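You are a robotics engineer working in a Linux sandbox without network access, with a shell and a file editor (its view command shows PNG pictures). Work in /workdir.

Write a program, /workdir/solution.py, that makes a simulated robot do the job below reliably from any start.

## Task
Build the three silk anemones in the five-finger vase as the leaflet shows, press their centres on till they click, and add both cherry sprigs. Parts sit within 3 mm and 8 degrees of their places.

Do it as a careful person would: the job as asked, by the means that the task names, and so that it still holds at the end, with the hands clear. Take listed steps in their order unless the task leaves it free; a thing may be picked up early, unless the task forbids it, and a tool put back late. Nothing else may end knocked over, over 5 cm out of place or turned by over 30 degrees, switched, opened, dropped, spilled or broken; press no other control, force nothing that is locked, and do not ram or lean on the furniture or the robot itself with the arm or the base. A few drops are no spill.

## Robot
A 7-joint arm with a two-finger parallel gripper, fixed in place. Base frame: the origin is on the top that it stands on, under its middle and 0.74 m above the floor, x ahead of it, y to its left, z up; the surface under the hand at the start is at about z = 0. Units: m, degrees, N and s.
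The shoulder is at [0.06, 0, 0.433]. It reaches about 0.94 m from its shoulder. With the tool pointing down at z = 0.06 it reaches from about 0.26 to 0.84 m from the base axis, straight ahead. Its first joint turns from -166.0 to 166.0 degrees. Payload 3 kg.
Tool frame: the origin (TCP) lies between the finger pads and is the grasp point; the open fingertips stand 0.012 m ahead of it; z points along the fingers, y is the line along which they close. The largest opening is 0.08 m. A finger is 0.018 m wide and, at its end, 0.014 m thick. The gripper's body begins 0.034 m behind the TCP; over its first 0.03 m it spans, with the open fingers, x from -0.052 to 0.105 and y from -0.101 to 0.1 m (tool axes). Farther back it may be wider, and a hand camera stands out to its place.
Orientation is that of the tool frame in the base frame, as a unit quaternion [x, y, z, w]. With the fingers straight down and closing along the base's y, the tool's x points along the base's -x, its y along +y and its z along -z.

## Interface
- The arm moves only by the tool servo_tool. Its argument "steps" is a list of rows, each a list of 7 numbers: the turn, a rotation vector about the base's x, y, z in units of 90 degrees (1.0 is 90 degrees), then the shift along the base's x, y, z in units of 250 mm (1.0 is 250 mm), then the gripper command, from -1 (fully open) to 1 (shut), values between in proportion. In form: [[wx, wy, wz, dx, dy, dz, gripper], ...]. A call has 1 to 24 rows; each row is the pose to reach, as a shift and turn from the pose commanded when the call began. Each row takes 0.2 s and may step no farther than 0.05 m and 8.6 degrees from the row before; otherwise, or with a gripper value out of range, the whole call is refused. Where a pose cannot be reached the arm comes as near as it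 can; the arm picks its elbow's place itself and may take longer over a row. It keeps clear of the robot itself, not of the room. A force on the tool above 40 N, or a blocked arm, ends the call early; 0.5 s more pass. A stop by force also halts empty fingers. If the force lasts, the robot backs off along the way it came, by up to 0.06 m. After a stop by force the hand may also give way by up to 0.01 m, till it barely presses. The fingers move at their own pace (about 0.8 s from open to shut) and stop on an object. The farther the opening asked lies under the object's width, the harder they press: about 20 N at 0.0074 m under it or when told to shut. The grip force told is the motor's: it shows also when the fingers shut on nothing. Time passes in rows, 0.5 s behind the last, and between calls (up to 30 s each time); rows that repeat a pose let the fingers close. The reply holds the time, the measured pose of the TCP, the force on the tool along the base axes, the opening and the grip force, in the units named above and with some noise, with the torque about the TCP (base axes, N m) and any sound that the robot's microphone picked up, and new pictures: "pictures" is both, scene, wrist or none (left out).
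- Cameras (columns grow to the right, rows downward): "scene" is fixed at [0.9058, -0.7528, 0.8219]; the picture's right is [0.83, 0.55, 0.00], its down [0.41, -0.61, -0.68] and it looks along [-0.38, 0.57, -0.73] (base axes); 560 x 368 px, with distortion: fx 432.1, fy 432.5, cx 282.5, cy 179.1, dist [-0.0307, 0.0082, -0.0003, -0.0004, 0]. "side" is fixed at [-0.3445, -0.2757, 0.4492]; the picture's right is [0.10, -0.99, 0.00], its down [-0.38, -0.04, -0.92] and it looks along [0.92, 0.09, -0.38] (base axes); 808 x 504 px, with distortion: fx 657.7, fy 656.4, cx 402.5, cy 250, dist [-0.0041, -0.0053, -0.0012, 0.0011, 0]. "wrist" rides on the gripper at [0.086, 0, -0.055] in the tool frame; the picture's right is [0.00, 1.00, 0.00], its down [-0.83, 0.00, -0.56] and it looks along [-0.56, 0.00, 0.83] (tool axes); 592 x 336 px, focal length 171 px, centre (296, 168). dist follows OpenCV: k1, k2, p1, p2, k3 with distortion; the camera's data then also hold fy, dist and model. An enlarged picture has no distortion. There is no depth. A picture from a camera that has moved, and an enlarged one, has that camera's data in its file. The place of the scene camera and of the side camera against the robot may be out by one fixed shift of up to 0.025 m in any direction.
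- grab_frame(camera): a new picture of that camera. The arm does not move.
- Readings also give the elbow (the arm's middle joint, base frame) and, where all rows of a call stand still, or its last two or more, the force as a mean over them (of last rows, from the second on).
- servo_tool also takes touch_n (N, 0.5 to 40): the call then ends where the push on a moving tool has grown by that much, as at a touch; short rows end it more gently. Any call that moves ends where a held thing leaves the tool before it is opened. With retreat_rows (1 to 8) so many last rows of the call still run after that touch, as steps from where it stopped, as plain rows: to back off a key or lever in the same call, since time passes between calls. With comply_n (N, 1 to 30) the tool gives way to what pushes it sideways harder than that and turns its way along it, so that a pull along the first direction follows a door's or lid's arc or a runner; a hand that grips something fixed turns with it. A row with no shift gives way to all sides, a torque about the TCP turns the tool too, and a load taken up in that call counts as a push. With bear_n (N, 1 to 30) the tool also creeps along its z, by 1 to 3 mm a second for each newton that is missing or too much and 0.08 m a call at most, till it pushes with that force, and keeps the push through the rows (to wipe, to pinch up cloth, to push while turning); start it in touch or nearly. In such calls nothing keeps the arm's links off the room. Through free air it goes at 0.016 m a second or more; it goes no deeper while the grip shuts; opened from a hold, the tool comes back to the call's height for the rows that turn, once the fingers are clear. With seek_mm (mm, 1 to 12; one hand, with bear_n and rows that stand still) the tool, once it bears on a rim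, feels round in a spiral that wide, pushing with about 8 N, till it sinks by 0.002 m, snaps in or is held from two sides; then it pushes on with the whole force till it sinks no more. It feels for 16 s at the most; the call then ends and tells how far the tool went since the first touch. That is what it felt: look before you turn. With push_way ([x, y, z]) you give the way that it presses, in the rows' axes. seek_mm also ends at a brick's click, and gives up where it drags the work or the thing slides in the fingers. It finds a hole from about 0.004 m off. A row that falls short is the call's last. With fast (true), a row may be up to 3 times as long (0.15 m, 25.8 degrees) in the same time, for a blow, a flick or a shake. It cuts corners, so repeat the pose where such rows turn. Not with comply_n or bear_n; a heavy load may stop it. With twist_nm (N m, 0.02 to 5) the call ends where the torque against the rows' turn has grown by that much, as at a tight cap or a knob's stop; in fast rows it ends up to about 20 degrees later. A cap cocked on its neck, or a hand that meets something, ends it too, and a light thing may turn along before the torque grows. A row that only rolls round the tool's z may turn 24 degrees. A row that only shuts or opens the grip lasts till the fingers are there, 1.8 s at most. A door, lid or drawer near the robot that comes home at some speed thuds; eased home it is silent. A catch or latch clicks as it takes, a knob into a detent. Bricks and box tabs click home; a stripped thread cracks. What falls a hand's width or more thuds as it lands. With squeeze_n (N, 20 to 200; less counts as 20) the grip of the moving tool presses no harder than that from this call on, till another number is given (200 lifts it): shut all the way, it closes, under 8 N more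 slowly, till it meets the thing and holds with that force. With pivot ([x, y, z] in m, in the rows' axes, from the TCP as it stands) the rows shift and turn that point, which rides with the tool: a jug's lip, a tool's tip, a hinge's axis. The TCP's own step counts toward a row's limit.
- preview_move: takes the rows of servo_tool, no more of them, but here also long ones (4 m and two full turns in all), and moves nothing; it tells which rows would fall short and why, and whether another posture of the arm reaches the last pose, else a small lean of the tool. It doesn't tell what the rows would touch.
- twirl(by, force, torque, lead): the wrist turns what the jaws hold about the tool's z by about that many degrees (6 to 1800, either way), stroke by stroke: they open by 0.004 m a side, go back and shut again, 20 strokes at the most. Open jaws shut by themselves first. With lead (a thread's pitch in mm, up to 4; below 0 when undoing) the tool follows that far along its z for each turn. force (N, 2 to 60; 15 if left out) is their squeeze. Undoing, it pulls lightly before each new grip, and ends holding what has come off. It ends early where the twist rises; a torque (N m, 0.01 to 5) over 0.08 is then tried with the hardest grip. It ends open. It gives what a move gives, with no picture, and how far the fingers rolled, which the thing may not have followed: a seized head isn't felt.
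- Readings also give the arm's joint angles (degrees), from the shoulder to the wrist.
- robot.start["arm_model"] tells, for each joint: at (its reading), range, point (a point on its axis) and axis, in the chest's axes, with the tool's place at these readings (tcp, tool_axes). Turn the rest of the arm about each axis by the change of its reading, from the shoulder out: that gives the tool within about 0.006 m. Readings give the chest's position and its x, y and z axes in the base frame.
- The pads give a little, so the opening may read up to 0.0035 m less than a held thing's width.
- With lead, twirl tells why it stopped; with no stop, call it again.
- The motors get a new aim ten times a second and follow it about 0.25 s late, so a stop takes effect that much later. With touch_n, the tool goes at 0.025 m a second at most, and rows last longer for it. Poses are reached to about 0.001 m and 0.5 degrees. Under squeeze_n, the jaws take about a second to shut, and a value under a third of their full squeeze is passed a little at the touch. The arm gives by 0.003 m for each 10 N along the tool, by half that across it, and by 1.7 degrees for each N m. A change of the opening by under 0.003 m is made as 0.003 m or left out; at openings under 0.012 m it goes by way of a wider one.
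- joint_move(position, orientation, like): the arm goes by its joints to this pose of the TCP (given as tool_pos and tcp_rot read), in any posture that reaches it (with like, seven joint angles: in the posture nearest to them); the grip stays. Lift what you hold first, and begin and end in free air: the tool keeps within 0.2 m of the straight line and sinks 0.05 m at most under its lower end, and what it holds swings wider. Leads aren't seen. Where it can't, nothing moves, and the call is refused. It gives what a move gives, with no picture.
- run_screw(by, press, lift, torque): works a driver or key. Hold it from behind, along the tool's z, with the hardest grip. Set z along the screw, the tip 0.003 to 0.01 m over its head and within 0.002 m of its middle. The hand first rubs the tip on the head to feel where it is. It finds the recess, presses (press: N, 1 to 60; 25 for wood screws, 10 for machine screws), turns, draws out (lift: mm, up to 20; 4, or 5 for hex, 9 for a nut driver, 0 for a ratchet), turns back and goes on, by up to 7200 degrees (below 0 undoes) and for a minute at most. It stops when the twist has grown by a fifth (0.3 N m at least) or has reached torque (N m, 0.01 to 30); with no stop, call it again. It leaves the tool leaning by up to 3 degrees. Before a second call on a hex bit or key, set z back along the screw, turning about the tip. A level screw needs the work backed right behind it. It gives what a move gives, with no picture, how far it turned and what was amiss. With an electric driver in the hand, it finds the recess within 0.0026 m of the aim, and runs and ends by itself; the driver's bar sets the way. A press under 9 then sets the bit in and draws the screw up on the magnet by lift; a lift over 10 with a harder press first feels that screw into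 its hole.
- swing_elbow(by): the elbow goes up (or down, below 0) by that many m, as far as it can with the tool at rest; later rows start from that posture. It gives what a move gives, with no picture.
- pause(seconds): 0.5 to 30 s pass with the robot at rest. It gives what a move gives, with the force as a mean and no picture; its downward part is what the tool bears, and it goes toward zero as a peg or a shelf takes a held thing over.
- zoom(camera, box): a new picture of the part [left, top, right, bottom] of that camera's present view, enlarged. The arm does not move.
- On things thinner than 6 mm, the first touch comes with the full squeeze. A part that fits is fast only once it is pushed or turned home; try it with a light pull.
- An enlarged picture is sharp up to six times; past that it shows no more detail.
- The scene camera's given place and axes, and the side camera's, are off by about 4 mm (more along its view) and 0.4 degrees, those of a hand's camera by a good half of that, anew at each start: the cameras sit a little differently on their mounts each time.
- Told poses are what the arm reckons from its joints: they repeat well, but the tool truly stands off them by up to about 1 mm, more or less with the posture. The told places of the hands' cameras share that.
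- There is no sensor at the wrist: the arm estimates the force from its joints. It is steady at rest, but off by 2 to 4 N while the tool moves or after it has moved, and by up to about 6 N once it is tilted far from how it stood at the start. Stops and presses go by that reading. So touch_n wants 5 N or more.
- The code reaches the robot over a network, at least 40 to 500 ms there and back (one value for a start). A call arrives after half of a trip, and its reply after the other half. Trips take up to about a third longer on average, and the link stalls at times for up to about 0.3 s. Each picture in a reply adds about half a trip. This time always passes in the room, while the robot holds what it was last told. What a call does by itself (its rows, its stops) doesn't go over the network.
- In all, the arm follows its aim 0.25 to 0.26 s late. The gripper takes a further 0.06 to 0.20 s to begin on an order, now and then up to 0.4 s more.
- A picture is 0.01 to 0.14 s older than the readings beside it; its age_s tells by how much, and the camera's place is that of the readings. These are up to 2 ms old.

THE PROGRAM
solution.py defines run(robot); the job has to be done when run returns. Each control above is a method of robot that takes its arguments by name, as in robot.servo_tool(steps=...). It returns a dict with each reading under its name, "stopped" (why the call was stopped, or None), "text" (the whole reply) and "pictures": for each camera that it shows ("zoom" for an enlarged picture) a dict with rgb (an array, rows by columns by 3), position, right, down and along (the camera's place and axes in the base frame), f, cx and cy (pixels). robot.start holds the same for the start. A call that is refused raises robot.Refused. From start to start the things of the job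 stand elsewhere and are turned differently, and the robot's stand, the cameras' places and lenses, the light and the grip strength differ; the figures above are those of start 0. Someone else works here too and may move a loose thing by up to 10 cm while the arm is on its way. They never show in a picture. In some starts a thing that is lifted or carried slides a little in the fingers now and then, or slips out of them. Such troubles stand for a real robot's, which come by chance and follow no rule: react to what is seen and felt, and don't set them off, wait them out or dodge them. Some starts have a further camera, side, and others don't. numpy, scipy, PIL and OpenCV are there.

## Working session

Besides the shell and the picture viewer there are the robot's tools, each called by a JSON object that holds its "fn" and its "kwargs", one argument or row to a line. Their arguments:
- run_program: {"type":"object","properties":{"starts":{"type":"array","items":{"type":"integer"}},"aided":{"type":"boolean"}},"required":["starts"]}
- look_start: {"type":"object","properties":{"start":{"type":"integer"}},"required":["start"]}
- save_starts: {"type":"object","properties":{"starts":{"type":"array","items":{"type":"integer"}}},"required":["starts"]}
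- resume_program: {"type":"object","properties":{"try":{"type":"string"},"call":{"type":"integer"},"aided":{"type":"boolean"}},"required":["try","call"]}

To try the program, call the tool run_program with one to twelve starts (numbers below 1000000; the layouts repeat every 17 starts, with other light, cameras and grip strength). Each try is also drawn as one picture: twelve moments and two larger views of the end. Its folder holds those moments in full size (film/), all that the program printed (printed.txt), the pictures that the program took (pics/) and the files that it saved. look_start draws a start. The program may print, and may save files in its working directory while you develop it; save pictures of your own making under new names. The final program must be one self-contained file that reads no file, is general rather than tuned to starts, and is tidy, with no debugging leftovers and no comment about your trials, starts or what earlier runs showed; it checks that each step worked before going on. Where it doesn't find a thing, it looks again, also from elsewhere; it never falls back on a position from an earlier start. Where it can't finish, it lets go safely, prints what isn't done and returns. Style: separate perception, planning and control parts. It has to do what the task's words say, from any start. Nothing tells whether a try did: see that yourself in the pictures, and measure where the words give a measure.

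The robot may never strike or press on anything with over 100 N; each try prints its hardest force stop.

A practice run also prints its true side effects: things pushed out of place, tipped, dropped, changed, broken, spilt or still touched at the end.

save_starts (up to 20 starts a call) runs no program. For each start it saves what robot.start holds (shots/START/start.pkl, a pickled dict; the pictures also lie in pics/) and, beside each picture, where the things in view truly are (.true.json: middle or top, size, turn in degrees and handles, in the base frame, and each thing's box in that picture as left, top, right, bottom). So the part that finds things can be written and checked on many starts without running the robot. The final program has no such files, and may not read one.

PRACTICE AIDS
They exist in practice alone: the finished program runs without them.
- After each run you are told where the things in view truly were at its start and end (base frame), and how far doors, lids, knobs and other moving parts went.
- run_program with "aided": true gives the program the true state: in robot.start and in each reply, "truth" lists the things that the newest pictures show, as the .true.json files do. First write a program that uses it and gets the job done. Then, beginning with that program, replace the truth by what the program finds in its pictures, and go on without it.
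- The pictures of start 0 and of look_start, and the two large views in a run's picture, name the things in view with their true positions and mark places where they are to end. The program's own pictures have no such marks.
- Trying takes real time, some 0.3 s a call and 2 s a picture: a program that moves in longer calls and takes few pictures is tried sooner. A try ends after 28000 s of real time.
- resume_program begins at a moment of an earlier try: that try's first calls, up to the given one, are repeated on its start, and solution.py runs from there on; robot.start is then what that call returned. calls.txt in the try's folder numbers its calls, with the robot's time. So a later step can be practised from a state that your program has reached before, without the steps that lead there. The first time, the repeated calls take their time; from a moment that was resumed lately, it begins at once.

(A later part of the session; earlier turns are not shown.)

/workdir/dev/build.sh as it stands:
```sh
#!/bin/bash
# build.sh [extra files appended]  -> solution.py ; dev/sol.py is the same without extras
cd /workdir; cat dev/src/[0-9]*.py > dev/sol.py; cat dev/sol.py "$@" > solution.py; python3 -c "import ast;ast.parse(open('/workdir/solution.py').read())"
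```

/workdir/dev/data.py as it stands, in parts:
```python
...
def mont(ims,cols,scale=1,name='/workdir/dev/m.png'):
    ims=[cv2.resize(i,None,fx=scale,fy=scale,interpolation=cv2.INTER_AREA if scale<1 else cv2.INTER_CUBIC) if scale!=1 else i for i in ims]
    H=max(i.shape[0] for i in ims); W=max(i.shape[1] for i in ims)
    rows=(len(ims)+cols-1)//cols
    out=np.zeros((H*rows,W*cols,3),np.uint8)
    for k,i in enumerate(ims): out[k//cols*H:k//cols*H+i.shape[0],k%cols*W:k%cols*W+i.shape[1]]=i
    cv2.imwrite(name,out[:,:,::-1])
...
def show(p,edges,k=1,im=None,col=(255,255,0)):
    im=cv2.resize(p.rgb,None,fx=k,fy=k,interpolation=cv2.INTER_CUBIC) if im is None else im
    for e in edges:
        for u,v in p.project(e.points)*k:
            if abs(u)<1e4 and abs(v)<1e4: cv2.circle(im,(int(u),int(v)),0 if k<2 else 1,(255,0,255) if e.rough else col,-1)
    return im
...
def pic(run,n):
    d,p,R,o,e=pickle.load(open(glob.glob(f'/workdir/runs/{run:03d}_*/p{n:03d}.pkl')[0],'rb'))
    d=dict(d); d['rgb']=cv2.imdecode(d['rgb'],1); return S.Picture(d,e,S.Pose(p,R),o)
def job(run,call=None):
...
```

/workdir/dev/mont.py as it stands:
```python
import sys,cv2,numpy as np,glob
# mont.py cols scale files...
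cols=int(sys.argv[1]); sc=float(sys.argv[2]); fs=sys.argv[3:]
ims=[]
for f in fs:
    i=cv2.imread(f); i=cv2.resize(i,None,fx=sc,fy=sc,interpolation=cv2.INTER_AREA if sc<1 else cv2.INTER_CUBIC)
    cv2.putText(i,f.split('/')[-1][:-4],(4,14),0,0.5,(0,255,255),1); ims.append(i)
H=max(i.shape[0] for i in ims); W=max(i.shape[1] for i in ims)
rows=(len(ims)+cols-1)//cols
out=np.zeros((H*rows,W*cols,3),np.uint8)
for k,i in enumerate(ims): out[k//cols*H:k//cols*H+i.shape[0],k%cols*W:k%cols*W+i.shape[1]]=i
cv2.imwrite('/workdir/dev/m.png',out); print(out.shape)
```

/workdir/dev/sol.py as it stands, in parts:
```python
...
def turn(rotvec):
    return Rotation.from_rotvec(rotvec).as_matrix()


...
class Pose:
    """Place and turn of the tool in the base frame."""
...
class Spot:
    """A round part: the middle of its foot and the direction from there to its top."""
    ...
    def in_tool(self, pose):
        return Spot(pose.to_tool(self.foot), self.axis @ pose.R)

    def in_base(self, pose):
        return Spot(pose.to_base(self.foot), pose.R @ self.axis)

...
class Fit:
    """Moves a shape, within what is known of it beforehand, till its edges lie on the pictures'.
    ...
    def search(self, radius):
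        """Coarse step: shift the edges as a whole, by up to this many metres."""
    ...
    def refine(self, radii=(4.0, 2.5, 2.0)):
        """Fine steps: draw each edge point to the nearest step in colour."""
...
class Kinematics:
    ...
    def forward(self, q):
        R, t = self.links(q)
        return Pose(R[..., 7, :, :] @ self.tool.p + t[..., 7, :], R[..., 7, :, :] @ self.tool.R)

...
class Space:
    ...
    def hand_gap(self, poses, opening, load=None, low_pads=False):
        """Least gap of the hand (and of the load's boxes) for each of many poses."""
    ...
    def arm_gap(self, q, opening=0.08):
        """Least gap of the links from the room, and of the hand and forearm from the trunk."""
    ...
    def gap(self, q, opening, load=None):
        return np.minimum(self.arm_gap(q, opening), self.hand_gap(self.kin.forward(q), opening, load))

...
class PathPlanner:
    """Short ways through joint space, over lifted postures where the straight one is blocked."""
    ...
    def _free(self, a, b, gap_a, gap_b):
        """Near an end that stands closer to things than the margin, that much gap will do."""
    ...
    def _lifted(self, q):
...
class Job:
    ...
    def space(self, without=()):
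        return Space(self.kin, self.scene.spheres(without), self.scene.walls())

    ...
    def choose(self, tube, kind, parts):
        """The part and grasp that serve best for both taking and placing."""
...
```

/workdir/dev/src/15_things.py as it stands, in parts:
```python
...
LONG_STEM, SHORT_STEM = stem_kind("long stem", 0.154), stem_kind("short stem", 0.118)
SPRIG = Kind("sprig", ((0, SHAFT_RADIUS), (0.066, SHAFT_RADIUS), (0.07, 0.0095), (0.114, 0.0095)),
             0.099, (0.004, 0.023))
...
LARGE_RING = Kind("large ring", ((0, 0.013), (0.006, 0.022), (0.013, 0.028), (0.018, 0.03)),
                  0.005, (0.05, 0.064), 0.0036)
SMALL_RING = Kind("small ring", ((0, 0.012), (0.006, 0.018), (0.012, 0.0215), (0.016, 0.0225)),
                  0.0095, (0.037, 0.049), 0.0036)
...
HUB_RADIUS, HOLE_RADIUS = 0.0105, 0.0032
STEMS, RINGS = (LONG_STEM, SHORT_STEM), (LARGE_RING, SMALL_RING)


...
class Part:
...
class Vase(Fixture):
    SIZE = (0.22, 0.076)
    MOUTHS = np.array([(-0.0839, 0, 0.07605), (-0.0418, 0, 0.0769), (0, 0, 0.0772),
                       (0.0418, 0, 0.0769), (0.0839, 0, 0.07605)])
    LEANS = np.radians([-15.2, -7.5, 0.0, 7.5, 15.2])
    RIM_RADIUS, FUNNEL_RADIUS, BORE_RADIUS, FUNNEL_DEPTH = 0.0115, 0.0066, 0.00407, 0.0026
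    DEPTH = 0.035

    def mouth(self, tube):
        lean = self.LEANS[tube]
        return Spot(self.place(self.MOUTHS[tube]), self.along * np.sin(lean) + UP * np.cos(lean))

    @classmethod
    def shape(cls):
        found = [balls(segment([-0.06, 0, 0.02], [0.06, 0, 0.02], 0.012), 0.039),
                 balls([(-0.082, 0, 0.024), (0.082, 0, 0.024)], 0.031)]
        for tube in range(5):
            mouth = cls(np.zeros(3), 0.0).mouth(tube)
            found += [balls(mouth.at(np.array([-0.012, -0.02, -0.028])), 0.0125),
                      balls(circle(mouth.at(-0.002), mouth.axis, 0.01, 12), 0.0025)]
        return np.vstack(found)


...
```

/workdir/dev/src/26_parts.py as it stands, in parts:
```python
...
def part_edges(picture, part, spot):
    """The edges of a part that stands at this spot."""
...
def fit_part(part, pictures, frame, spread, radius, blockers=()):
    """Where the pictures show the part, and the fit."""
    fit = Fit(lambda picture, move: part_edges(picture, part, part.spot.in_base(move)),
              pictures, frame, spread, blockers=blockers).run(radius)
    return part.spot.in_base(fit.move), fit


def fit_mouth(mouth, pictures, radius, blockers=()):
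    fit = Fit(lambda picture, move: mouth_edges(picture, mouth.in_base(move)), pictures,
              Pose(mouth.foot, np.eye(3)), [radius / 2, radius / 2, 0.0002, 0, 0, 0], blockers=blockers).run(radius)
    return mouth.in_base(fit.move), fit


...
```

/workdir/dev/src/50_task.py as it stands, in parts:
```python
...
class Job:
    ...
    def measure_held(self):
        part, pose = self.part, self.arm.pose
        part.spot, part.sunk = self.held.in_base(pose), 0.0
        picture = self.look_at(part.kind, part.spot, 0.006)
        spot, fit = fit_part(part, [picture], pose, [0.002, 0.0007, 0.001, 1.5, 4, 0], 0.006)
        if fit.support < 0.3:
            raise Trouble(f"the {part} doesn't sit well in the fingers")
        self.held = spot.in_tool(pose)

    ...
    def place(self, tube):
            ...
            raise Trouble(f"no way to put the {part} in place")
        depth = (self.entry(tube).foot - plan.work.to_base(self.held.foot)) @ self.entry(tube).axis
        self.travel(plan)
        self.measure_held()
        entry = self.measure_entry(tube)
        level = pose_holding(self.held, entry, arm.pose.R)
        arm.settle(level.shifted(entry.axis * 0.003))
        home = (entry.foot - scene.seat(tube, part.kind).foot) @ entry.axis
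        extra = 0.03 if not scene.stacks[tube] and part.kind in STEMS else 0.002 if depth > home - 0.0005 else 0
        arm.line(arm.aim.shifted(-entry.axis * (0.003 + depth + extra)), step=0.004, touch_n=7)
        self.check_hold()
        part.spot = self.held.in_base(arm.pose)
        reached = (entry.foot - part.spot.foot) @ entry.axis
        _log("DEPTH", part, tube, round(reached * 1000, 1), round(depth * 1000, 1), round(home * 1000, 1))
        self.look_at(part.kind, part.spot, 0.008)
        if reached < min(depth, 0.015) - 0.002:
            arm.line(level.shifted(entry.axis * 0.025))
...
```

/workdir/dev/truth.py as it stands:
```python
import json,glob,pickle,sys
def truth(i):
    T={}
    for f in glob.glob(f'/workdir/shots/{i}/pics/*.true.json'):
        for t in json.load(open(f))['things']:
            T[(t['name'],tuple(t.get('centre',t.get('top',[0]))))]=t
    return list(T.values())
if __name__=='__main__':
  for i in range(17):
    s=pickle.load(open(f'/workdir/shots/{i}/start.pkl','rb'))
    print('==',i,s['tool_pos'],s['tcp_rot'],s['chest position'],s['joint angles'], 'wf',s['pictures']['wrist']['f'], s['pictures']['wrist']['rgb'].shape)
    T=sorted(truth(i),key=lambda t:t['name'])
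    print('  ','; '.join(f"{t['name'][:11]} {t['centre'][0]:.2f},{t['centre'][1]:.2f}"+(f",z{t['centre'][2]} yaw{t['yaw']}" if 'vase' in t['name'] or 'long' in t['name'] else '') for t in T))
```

View /workdir/dev/m.png

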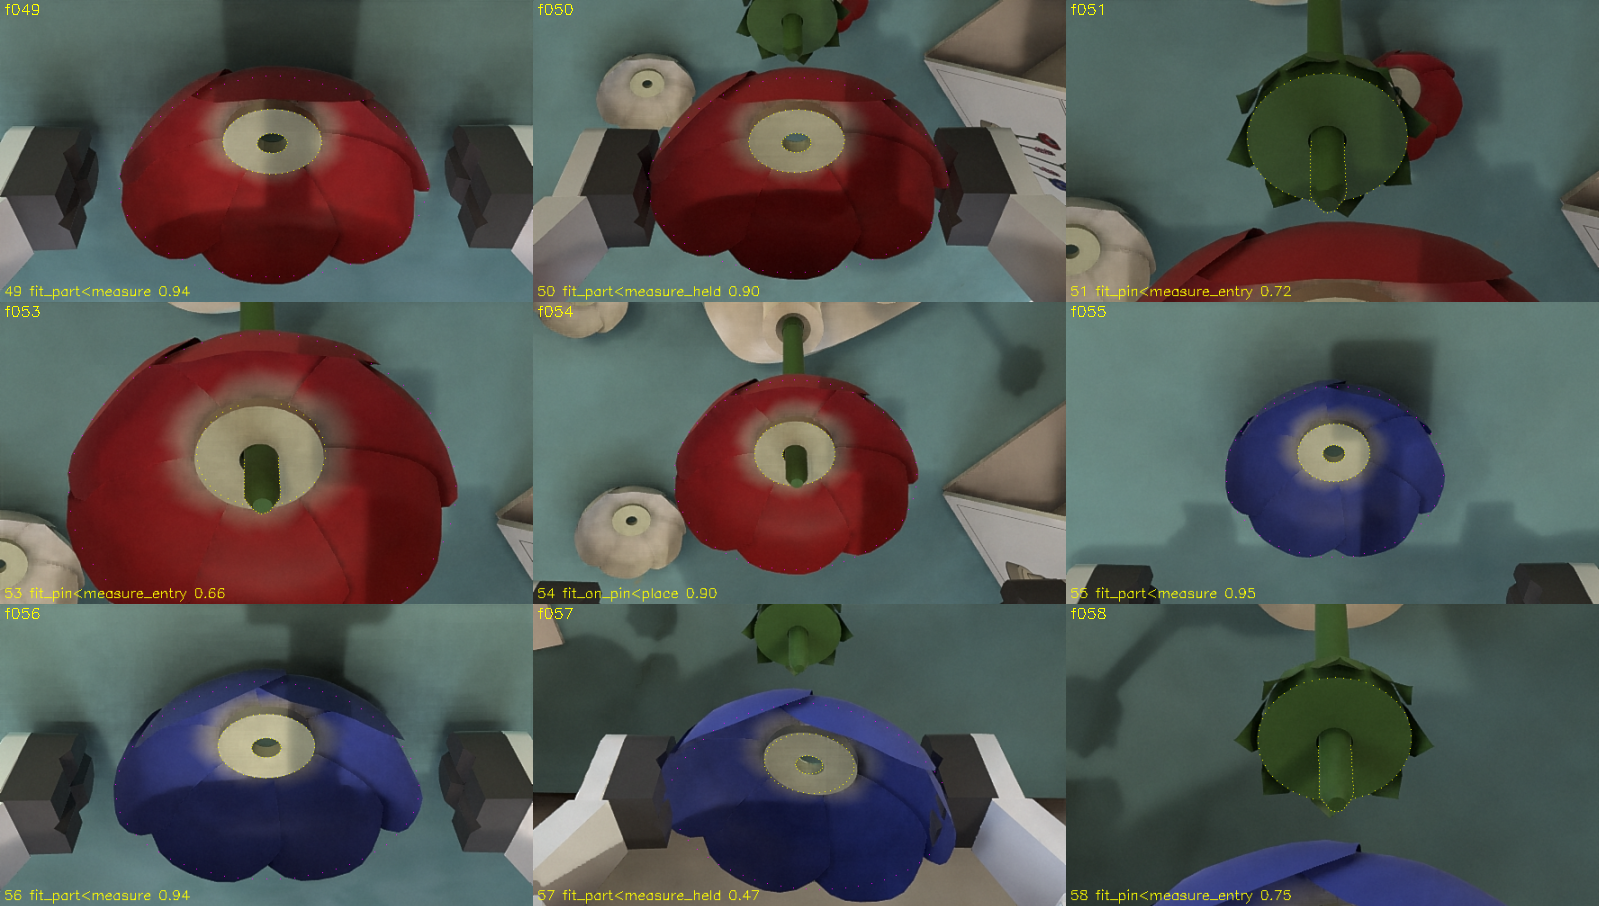

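```bash
cd /workdir; python3 - <<'E'
s=open('dev/src/26_parts.py').read()
s=s.replace('''def fit_mouth(mouth''','''def turned(spot, point, rotvec):
    R = turn(rotvec)
    return spot.in_base(Pose(point - R @ point, R))


def fit_held(part, picture):
    """Where the part sits in the fingers; it may have slid or swung since it was last seen."""
    tool = picture.tool
    best = fit_part(part, [picture], tool, [0.002, 0.0007, 0.001, 1.5, 4, 0], 0.005)
    slim = part.kind in RODS
    for roll, swing in [(roll, swing) for swing in (0, -1, 1, -2, 2) for roll in ((0,) if slim else (0, -12, 12))]:
        if best[1].support > 0.75:
            break
        start = turned(part.spot, tool.p, tool.R @ np.radians([roll, swing * (6 if slim else 16), 0]))
        fit = Fit(lambda picture, move: part_edges(picture, part, start.in_base(move)), [picture], tool,
                  [0.005, 0.002, 0.005, 3 if slim else 12, 12, 0])
        fit.search(0.012).refine((9, 7, 6, 5, 4, 3, 2.5, 2))
        if fit.support > best[1].support + 0.03 and fit.visible > 0.3:
            best = start.in_base(fit.move), fit
    return best


def fit_mouth(mouth''')
open('dev/src/26_parts.py','w').write(s)
s=open('dev/src/15_things.py').read()
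s=s.replace("STEMS, RINGS = (LONG_STEM, SHORT_STEM), (LARGE_RING, SMALL_RING)","STEMS, RINGS = (LONG_STEM, SHORT_STEM), (LARGE_RING, SMALL_RING)\nRODS = STEMS + (SPRIG,)").replace("DEPTH = 0.035","DEPTH = 0.0283")
open('dev/src/15_things.py','w').write(s)
s=open('dev/src/50_task.py').read()
s=s.replace("spot, fit = fit_part(part, [picture], pose, [0.002, 0.0007, 0.001, 1.5, 4, 0], 0.006)","spot, fit = fit_held(part, picture)")
s=s.replace("extra = 0.03 if not scene.stacks[tube] and part.kind in STEMS else 0.002 if depth > home - 0.0005 else 0","extra = 0")
open('dev/src/50_task.py','w').write(s)
E
dev/build.sh dev/dbg.py; cd dev; cat > a.py <<'E'
from data import *
import time
np.set_printoptions(precision=2,suppress=True,linewidth=200)
p=pic(12,57); part=S.Part(S.LARGE_RING,'blue',S.Spot(np.array([0,0,0.017]),-S.UP).in_base(p.tool))
t=time.time(); spot,fit=S.fit_held(part,p); h=spot.in_tool(p.tool); print(h.foot*1e3,h.axis,fit.support,time.time()-t)
mont([show(p,S.part_edges(p,part,spot))],1)
E
python3 a.py
```

```text
[ 0.06  2.71 12.37] [ 0.01 -0.18 -0.98] 0.8983298167586327 0.06334280967712402
```

View /workdir/dev/m.png

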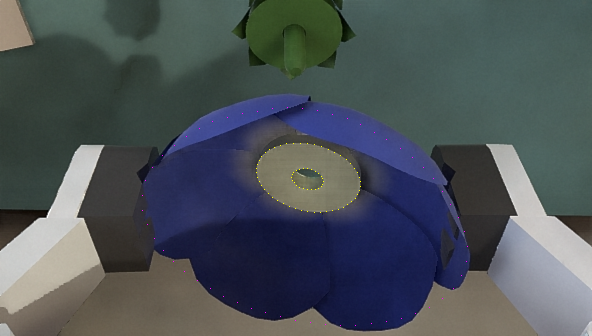

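{"fn": "run_program", "kwargs": {
  "starts": [3],
  "aided": true
}}

```text
start 3: the program ran to its end; ended at 562 s after 401 calls; force stops 0; side effects: none; picture: runs/013_start3/film.png
truly, at the start (base frame, m): five-finger vase middle [0.451, -0.011, 0.04], turned 95.0 degrees; short flower stem middle [0.177, -0.204, 0.065], turned 20.0 degrees; calyx middle [0.298, -0.323, 0.005], turned -109.0 degrees; large petal ring middle [0.776, -0.167, 0.009], turned -113.0 degrees; small petal ring middle [0.55, -0.08, 0.008], turned 34.0 degrees; long flower stem middle [0.301, -0.159, 0.083], turned 20.0 degrees; calyx middle [0.349, -0.073, 0.005], turned 171.0 degrees; large petal ring middle [0.551, -0.211, 0.009], turned -157.0 degrees; small petal ring middle [0.424, -0.167, 0.008], turned 7.0 degrees; short flower stem middle [0.218, -0.189, 0.065], turned 20.0 degrees; calyx middle [0.207, -0.267, 0.005], turned -12.0 degrees; large petal ring middle [0.387, -0.312, 0.009], turned -149.0 degrees; small petal ring middle [0.637, -0.308, 0.008], turned -49.0 degrees; cherry blossom sprig middle [0.342, -0.144, 0.063], turned 20.0 degrees; cherry blossom sprig middle [0.259, -0.174, 0.063], turned 20.0 degrees; flower centre middle [0.326, 0.001, 0.01], turned -124.0 degrees
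truly, at the end (base frame, m): five-finger vase middle [0.451, -0.011, 0.04], turned 95.0 degrees; short flower stem middle [0.46, -0.103, 0.106], turned -70.0 degrees; calyx middle [0.461, -0.114, 0.142], turned -109.0 degrees; large petal ring middle [0.461, -0.118, 0.156], turned -154.0 degrees; small petal ring middle [0.461, -0.118, 0.158], turned 15.0 degrees; long flower stem middle [0.451, -0.011, 0.126], turned 67.0 degrees; calyx middle [0.451, -0.01, 0.182], turned 169.0 degrees; large petal ring middle [0.451, -0.01, 0.196], turned 175.0 degrees; small petal ring middle [0.451, -0.011, 0.199], turned 96.0 degrees; short flower stem middle [0.442, 0.082, 0.106], turned -141.0 degrees; calyx middle [0.441, 0.093, 0.142], turned 86.0 degrees; large petal ring middle [0.441, 0.097, 0.155], turned -49.0 degrees; small petal ring middle [0.441, 0.098, 0.158], turned 20.0 degrees; cherry blossom sprig middle [0.342, -0.143, 0.063], turned 20.0 degrees; cherry blossom sprig middle [0.259, -0.173, 0.063], turned 20.0 degrees; flower centre middle [0.326, 0.001, 0.01], turned -124.0 degrees
EXC  ~^^^^^^^^^^^^^^^
  File "solution.py", line 1644, in travel
    raise Trouble("no free way for the arm")
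<run_path>.Trouble: no free way for the arm
```

```bash
cd /workdir/runs/013_start3; grep -v 'fit fit' log.txt | sed -e 's/the force on the tool changed.*got/TOUCH/' | cut -c1-200 | tail -n +24| head -90
```

```text
[123] DEPTH calyx 0 26.1 26.6 26.6
[128] SEAT 0.55 0.6
[128] do_step 4 calyx None cpu 16
[128] pick calyx [ 208.1  -266.67    0.  ] pitch 0 cost 0.04 q [ -61.   32.   -1.  163.   -1.  -15. -180.]
[141] pick -> w 26.5 held [-0.32 -0.21 14.07] [ 0.    0.01 -1.  ]
[146] measure_held -> w 26.5 held [-0.18  0.29 13.84] [ 0.  0. -1.] q [  15.    5.    2.  153.  -33.   29. -173.]
[149] DEPTH calyx 4 26.2 26.6 26.6
[154] SEAT 0.49 0.5
[154] do_step 2 calyx None cpu 18
[154] pick calyx [349.48 -72.41   0.  ] pitch -10 cost 1.69 q [  6.  30. -10. 160.  16.  -1. -48.]
[170] pick -> w 26.5 held [-3.32 -0.08 15.74] [ 0.17  0.   -0.99]
[175] measure_held -> w 26.5 held [-3.29  0.11 15.55] [ 0.17 -0.   -0.99] q [  5.  -2.  -6. 152.  -8.  40. -24.]
[181] DEPTH calyx 2 25.9 26.6 26.6
[186] SEAT -0.26 0.6
[186] do_step 0 large ring red cpu 21
[186] pick red large ring [ 777.21 -168.03    0.  ] pitch 0 cost 0.11 q [-12.  66.  -1.  70.   2.  44. -24.]
[198] pick -> w 59.5 held [-0.15  0.09 17.38] [-0. -0. -1.]
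[200] measure_held -> w 59.5 held [-0.45  0.24 17.47] [ 0. -0. -1.] q [-25.   9.   4. 146.  25.  35. -13.]
[204] DEPTH red large ring 0 16.0 16.6 16.6
[209] SEAT 1.14 0.3
[209] do_step 4 large ring blue cpu 22
[209] pick blue large ring [ 386.76 -313.61    0.  ] pitch 0 cost 0.03 q [-44.  35.  -0. 140.   0.   5. -44.]
[222] pick -> w 58.0 held [ 0.02 -0.36 16.8 ] [ 0.  0. -1.]
[226] measure_held -> w 58.0 held [ 0.48 -0.37 16.3 ] [ 0.01 -0.01 -1.  ] q [ 10.   5.   8. 152. -34.  31. -52.]
[232] DEPTH blue large ring 4 16.0 16.6 16.6
[237] SEAT 0.52 0.2
[237] do_step 2 large ring white cpu 24
[237] pick white large ring [ 551.71 -211.76    0.  ] pitch -10 cost 0.15 q [-21.  43.  -2. 116.   2.  31.  -4.]
[249] pick -> w 57.7 held [-2.96  0.06 17.72] [ 0.18 -0.   -0.98]
[252] measure_held -> w 57.8 held [-3.42  0.76 17.61] [ 0.17 -0.02 -0.98] q [ -8.  -2.   5. 152.   8.  40.  20.]
[255] DEPTH white large ring 2 16.1 16.6 16.6
[260] SEAT 0.73 0.8
[260] do_step 0 small ring red cpu 26
[260] pick red small ring [550.49 -79.97   0.  ] pitch 20 cost 0.96 q [  -4.   42.   -4.  115.    1.   43. -188.]
[274] pick -> w 42.6 held [ 8.11  0.51 23.05] [-0.34 -0.   -0.94]
[277] measure_held -> w 42.6 held [ 9.53  0.94 23.07] [-0.36 -0.01 -0.93] q [ -20.   16.   -3.  132.   15.   61. -196.]
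[283] DEPTH red small ring 0 5.8 6.0 13.0
[288] SEAT 1.1 0.8
[288] do_step 4 small ring blue cpu 30
[288] pick blue small ring [ 637.7  -308.25    0.  ] pitch 0 cost 0.04 q [ -28.   52.    0.   97.   -0.   31. -168.]
[299] pick -> w 44.0 held [-0.22 -0.07 21.27] [ 0. -0. -1.]
[303] measure_held -> w 44.0 held [-0.46  0.36 21.21] [ 0.01 -0.01 -1.  ] q [  20.    4.   -2.  153.  -31.   30. -164.]
[309] DEPTH blue small ring 4 5.8 6.0 13.0
[314] SEAT 0.96 0.6
[314] do_step 2 small ring white cpu 33
[314] pick white small ring [ 423.52 -167.11    0.  ] pitch 20 cost 1.53 q [ -33.   33.    4.  139.   32.   25. -160.]
[315]    posture off [ -27.    2.  -14.  124.   14.   70. -148.] [ 14.   0. -14.  -0.   1.   0.  -1.]
[324] pick -> w 44.4 held [ 8.23  0.07 22.37] [-0.34 -0.   -0.94]
[325]    posture off [   5.    2.   -5.  144.   -3.   54. -188.] [-20.   0.  20.   0.  -1.  -0.   1.]
[327] measure_held -> w 44.4 held [ 8.07  0.05 22.4 ] [-0.34 -0.   -0.94] q [ -16.    2.   15.  144.   -4.   54. -187.]
[330] DEPTH white small ring 2 5.7 6.0 13.0
[335] SEAT 0.97 0.8
[335] do_step 0 centre None cpu 38
[335] pick centre [ 239.14 -331.84    0.  ] pitch 0 cost 0.07 q [ -62.   31.    0.  153.    0.   -4. -192.]
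[347] pick -> w 15.6 held [-0.42  0.2  21.07] [ 0.  0. -1.]
[350] measure_held -> w 15.1 held [-0.4  -0.58 22.17] [ 0.07 -0.02 -1.  ] q [ -22.    8.    1.  146.   24.   36. -192.]
[355] DEPTH centre 0 3.4 3.8 9.4
[359] SEAT 3.33 1.8
[365]    ~ stopped in row 5: TOUCH F [-0.1 -0.5  1.1]
[365] PRESS 6 4.12 [-0.1 -0.5  1.1] clock: 511.6
tool_pos: [0.4634, -0.1262, 0.1874]
tcp_rot: [0.956, -0.257, -0.052, -0.13]
contact_force: [-0.1, -0.5, 1.1]
moment: [0.07, 0.05, 0.21]
grip_width: 0.0
gripper_force: 32.0
joint angles: [-22.3, 11.4, 2.4, 145.7, 26.1, 33.0, -193.1]
elbow: [0.1939, -0.0509, 0.7271]
joints allow a turn about the tool's z of: [320.0, -20.0]
chest position: [0.0, -0.0001, 0.433]
chest axes: [[1.0, 0.0, 0.0], [0.0, 1.0, 0.0], [0.0, 0.0, 1.0]]
stopped in row 5: TOUCH
[366]    ~ heard: snap | stopped in row 4: TOUCH F [ 0.  -0.1 -0.3]
[366] PRESS 10 2.89 [ 0.  -0.1 -0.3] clock: 513.1
tool_pos: [0.4635, -0.1259, 0.1862]
tcp_rot: [0.956, -0.256, -0.052, -0.13]
contact_force: [0.0, -0.1, -0.3]
moment: [0.07, 0.0, 0.09]
grip_width: 0.0
gripper_force: 32.0
joint angles: [-22.4, 11.5, 2.5, 145.7, 26.1, 32.9, -193.1]
elbow: [0.1948, -0.0511, 0.7259]
joints allow a turn about the tool's z of: [320.0, -20.0]
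chest position: [0.0, -0.0001, 0.433]
chest axes: [[1.0, 0.0, 0.0], [0.0, 1.0, 0.0], [0.0, 0.0, 1.0]]
heard: snap
stopped in row 4: TOUCH
[367]    ~ stopped in row 3: TOUCH F [ 1.  -0.3  0. ]
[367] PRESS 10 2.64 [ 1.  -0.3  0. ] clock: 514.5
tool_pos: [0.4638, -0.126, 0.1859]
```

```bash
cd /workdir/runs/013_start3; grep '^\[' log.txt | sed -e 's/the force on the tool changed.*got/TOUCH/' | cut -c1-200 | awk -F'[][]' '$2>=335' | head -40; cd /workdir/dev;  python3 mont.py 3 0.8 $(ls ../runs/013_start3/f*.png | tail -6)
```

```text
[335]   fit fit_on_pin<place [89] sup 0.75 vis 0.51 [ 0.   -0.15  0.97] [-0.33 -0.68  0.  ]
[335] SEAT 0.97 0.8
[335] do_step 0 centre None cpu 38
[335] pick centre [ 239.14 -331.84    0.  ] pitch 0 cost 0.07 q [ -62.   31.    0.  153.    0.   -4. -192.]
[339]   fit fit_part<measure [90] sup 0.78 vis 1.00 [ 0.59 -0.41 -0.05] [0. 0. 0.]
[342]   fit fit_part<measure [91] sup 0.72 vis 1.00 [ 0.47 -0.4  -0.02] [0. 0. 0.]
[347] pick -> w 15.6 held [-0.42  0.2  21.07] [ 0.  0. -1.]
[350]   fit fit_part<fit_held [92] sup 0.65 vis 0.61 [ 0.62 -0.78  1.23] [ 0.31 -0.97  0.  ]
[350] measure_held -> w 15.1 held [-0.4  -0.58 22.17] [ 0.07 -0.02 -1.  ] q [ -22.    8.    1.  146.   24.   36. -192.]
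[351]   fit fit_pin<measure_entry [93] sup 0.47 vis 1.27 [-0.03  0.19 -0.04] [0.17 0.14 0.  ]
[355] DEPTH centre 0 3.4 3.8 9.4
[359]   fit fit_on_pin<place [95] sup 0.58 vis 1.00 [-0.27 -0.67  3.33] [1.79 0.21 0.  ]
[359] SEAT 3.33 1.8
[365]    ~ stopped in row 5: TOUCH F [-0.1 -0.5  1.1]
[365] PRESS 6 4.12 [-0.1 -0.5  1.1] clock: 511.6
[366]    ~ heard: snap | stopped in row 4: TOUCH F [ 0.  -0.1 -0.3]
[366] PRESS 10 2.89 [ 0.  -0.1 -0.3] clock: 513.1
[367]    ~ stopped in row 3: TOUCH F [ 1.  -0.3  0. ]
[367] PRESS 10 2.64 [ 1.  -0.3  0. ] clock: 514.5
[369]   fit fit_on_pin<press [96] sup 0.57 vis 1.00 [-0.04 -0.23  1.86] [2.04 0.63 0.  ]
[369] SEAT 1.86
[369] do_step 4 centre None cpu 42
[369] pick centre [  78.69 -330.38    0.  ] pitch 0 cost 0.07 q [ -87.   30.    1.  160.    2.  -10. -188.]
[372]   fit fit_part<measure [97] sup 0.77 vis 1.00 [-0.09 -0.4  -0.07] [0. 0. 0.]
[375]   fit fit_part<measure [98] sup 0.67 vis 1.00 [ 0.25 -0.47 -0.02] [0. 0. 0.]
[379] pick -> w 15.4 held [ 0.05  0.09 21.19] [ 0. -0. -1.]
[383]   fit fit_part<fit_held [99] sup 0.73 vis 0.57 [0.78 0.51 0.34] [-0.17 -1.59  0.  ]
[383] measure_held -> w 15.2 held [ 0.19  0.31 21.06] [ 0.1   0.04 -0.99] q [  24.    4.   -6.  152.  -30.   31. -184.]
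[384]   fit fit_pin<measure_entry [100] sup 0.53 vis 1.27 [-0.38 -0.37 -0.  ] [-0.2   0.22  0.  ]
[386] DEPTH centre 4 3.4 3.8 9.4
[390]   fit fit_on_pin<place [102] sup 0.64 vis 1.00 [-0.36  0.43  3.32] [-1.21 -0.04  0.  ]
[390] SEAT 3.32 1.2
[393]    ~ stopped in row 5: TOUCH F [-0.7  1.2  0.6]
[393] PRESS 6 3.63 [-0.7  1.2  0.6] clock: 553.4
[394]    ~ stopped in row 3: TOUCH F [-1.1  0.5  1.7]
[394] PRESS 10 3.48 [-1.1  0.5  1.7] clock: 554.7
[395]    ~ heard: snap | stopped in row 4: TOUCH F [-1.2  0.7 -0.7]
[395] PRESS 10 2.5 [-1.2  0.7 -0.7] clock: 556.1
[397]   fit fit_on_pin<press [103] sup 0.58 vis 1.00 [0.04 0.13 2.08] [-0.73  2.01  0.  ]
[397] SEAT 2.08
(1600, 3072, 3)
```

View /workdir/dev/m.png

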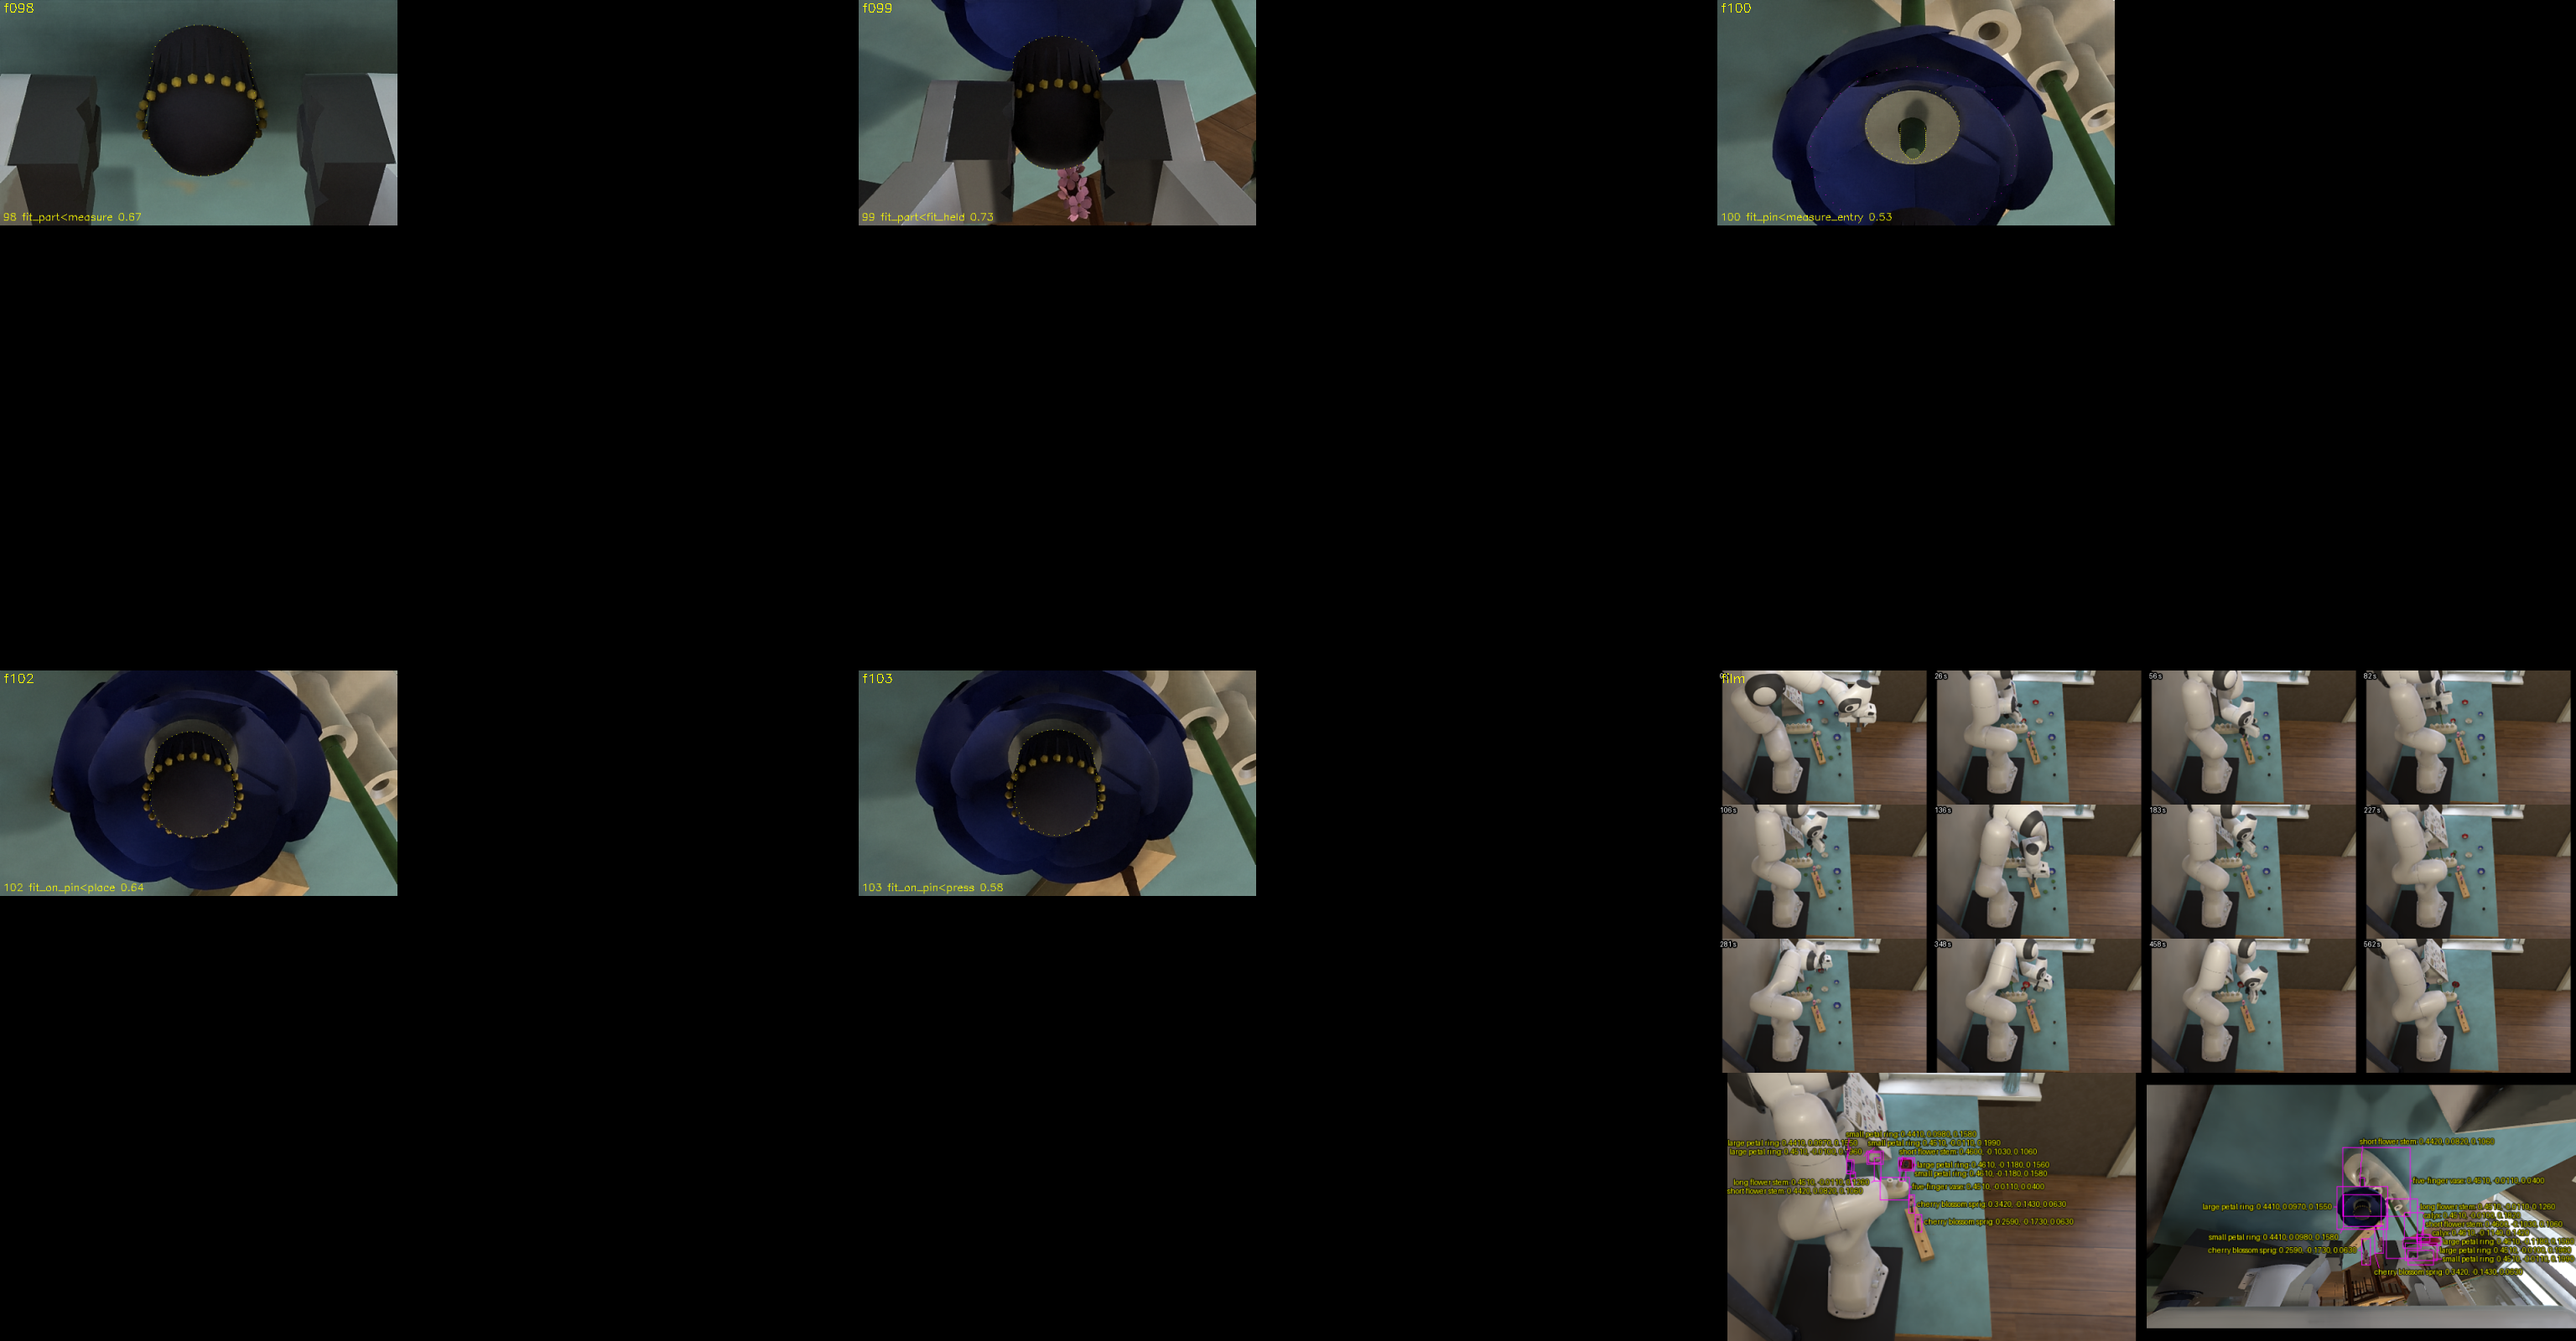

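```bash
cd /workdir; tail -n 30 runs/013_start3/log.txt | grep '^\[' | tail -5 | cut -c1-200; cd dev; cat > a.py <<'E'
from data import *
import time
np.set_printoptions(precision=3,suppress=True,linewidth=200)
j=job(13); s=j.scene
parts=[p for p in s.loose if p.kind is S.CENTRE]
part,plan=j.choose(2,S.CENTRE,parts); print(plan.pitch,plan.cost,np.degrees(plan.q).round(),np.degrees(j.arm.q).round())
sp=j.space(); pp=S.PathPlanner(sp,0.033)
q=np.array([j.arm.q,plan.q]); print(sp.arm_gap(q,0.033),sp.hand_gap(j.kin.forward(q),0.033))
for k in (0,1):
    for l in pp._lifted(q[k]): 
        g=sp.gap(np.array([q[k],l]),0.033); print(k,np.degrees(l).round(),j.kin.forward(l).p,g,pp._free(q[k],l,*g))
E
python3 a.py
```

```text
[398] !! travel Trouble no free way for the arm
[398] Traceback (most recent call last):
0 0.5783892753368517 [ -2.  31.   3. 169.   5. -20. -44.] [  24.    2.   -4.  152.  -28.   35. -186.]
[0.032 0.049] [0.012 0.034]
0 [   8.   -6.   13.  152.  -21.   42. -192.] [0.441 0.116 0.273] [0.012 0.012] False
0 [  35.   -5.  -12.  150.  -24.   44. -188.] [0.441 0.13  0.271] [ 0.012 -0.002] True
0 [   8.   -6.   13.  152.  -21.   42. -192.] [0.441 0.116 0.273] [0.012 0.012] False
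0 [  54.  -11.  -39.  156.  -13.   34. -204.] [0.441 0.116 0.273] [0.012 0.05 ] True
0 [  33.  -13.  -11.  149.  -23.   52. -192.] [0.441 0.116 0.323] [0.012 0.012] False
0 [  19.  -10.    6.  148.  -18.   51. -192.] [0.441 0.145 0.319] [ 0.012 -0.016] True
0 [  33.  -13.  -11.  149.  -23.   52. -192.] [0.441 0.116 0.323] [0.012 0.012] False
0 [  44.  -18.  -28.  154.  -12.   43. -204.] [0.441 0.116 0.323] [0.012 0.05 ] True
0 [  28.  -19.   -5.  146.  -19.   61. -196.] [0.441 0.116 0.383] [0.012 0.012] False
0 [  29.  -15.   -1.  143.  -17.   61. -192.] [0.44  0.162 0.376] [ 0.012 -0.034] True
0 [  28.  -19.   -5.  146.  -19.   61. -196.] [0.441 0.116 0.383] [0.012 0.012] False
0 [  41.  -24.  -23.  150.  -12.   54. -204.] [0.441 0.116 0.383] [0.012 0.05 ] True
0 [  25.  -23.   -1.  139.  -17.   72. -200.] [0.441 0.116 0.453] [0.012 0.012] False
0 [  34.  -18.   -3.  135.  -16.   72. -192.] [0.44  0.182 0.443] [ 0.012 -0.054] True
0 [  25.  -23.   -1.  139.  -17.   72. -200.] [0.441 0.116 0.453] [0.012 0.012] False
0 [  40.  -29.  -20.  143.  -11.   65. -204.] [0.441 0.116 0.453] [0.012 0.05 ] False
0 [  35.  -26.   -9.  128.  -19.   86. -200.] [0.441 0.116 0.543] [0.012 0.012] False
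0 [  38.  -18.   -3.  122.  -15.   85. -192.] [0.439 0.208 0.529] [ 0.012 -0.079] True
0 [  35.  -26.   -9.  128.  -19.   86. -200.] [0.441 0.116 0.543] [0.012 0.012] False
0 [  41.  -31.  -19.  131.  -10.   79. -204.] [0.441 0.116 0.543] [0.012 0.05 ] False
1 [-14.  18.  26. 171.  47. -11. -76.] [0.326 0.001 0.116] [0.034 0.038] True
1 [-14.  18.  26. 171.  47. -11. -76.] [0.326 0.001 0.116] [0.034 0.038] True
1 [  1.  17.   1. 167.   6.  -4. -44.] [0.376 0.002 0.116] [ 0.034 -0.002] True
1 [  1.  17.   1. 167.   6.  -4. -44.] [0.376 0.002 0.116] [ 0.034 -0.002] True
1 [-75. -24.  99. 171.  78.  24. -92.] [0.326 0.001 0.166] [0.034 0.001] False
1 [-75. -24.  99. 171.  78.  24. -92.] [0.326 0.001 0.166] [0.034 0.001] False
1 [  1.   8.  -1. 161.   0.  11. -40.] [0.426 0.002 0.166] [ 0.034 -0.002] False
1 [  1.   8.  -1. 161.   0.  11. -40.] [0.426 0.002 0.166] [ 0.034 -0.002] False
1 [ -69.   16.   80.  151.  146.  -30. -180.] [0.326 0.001 0.226] [0.034 0.05 ] False
1 [ -69.   16.   80.  151.  146.  -30. -180.] [0.326 0.001 0.226] [0.034 0.05 ] False
1 [ -3.  -3.   3. 160.   0.  23. -40.] [0.44  0.002 0.226] [0.034 0.009] False
1 [ -3.  -3.   3. 160.   0.  23. -40.] [0.44  0.002 0.226] [0.034 0.009] False
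1 [-56. -83.  70. 171.  69.  86. -88.] [0.326 0.001 0.296] [ 0.034 -0.109] True
1 [-56. -83.  70. 171.  69.  86. -88.] [0.326 0.001 0.296] [ 0.034 -0.109] True
1 [ -1. -16.   1. 158.   0.  37. -40.] [0.44  0.002 0.296] [0.034 0.05 ] False
1 [ -1. -16.   1. 158.   0.  37. -40.] [0.44  0.002 0.296] [0.034 0.05 ] False
1 [ -0. -53.   0. 169.   0.  64. -40.] [0.326 0.001 0.386] [0.034 0.006] False
1 [ -0. -53.   0. 169.   0.  64. -40.] [0.326 0.001 0.386] [0.034 0.006] False
1 [ -0. -26.   1. 153.   0.  54. -40.] [0.44  0.002 0.386] [0.034 0.05 ] False
1 [ -0. -26.   1. 153.   0.  54. -40.] [0.44  0.002 0.386] [0.034 0.05 ] False
```

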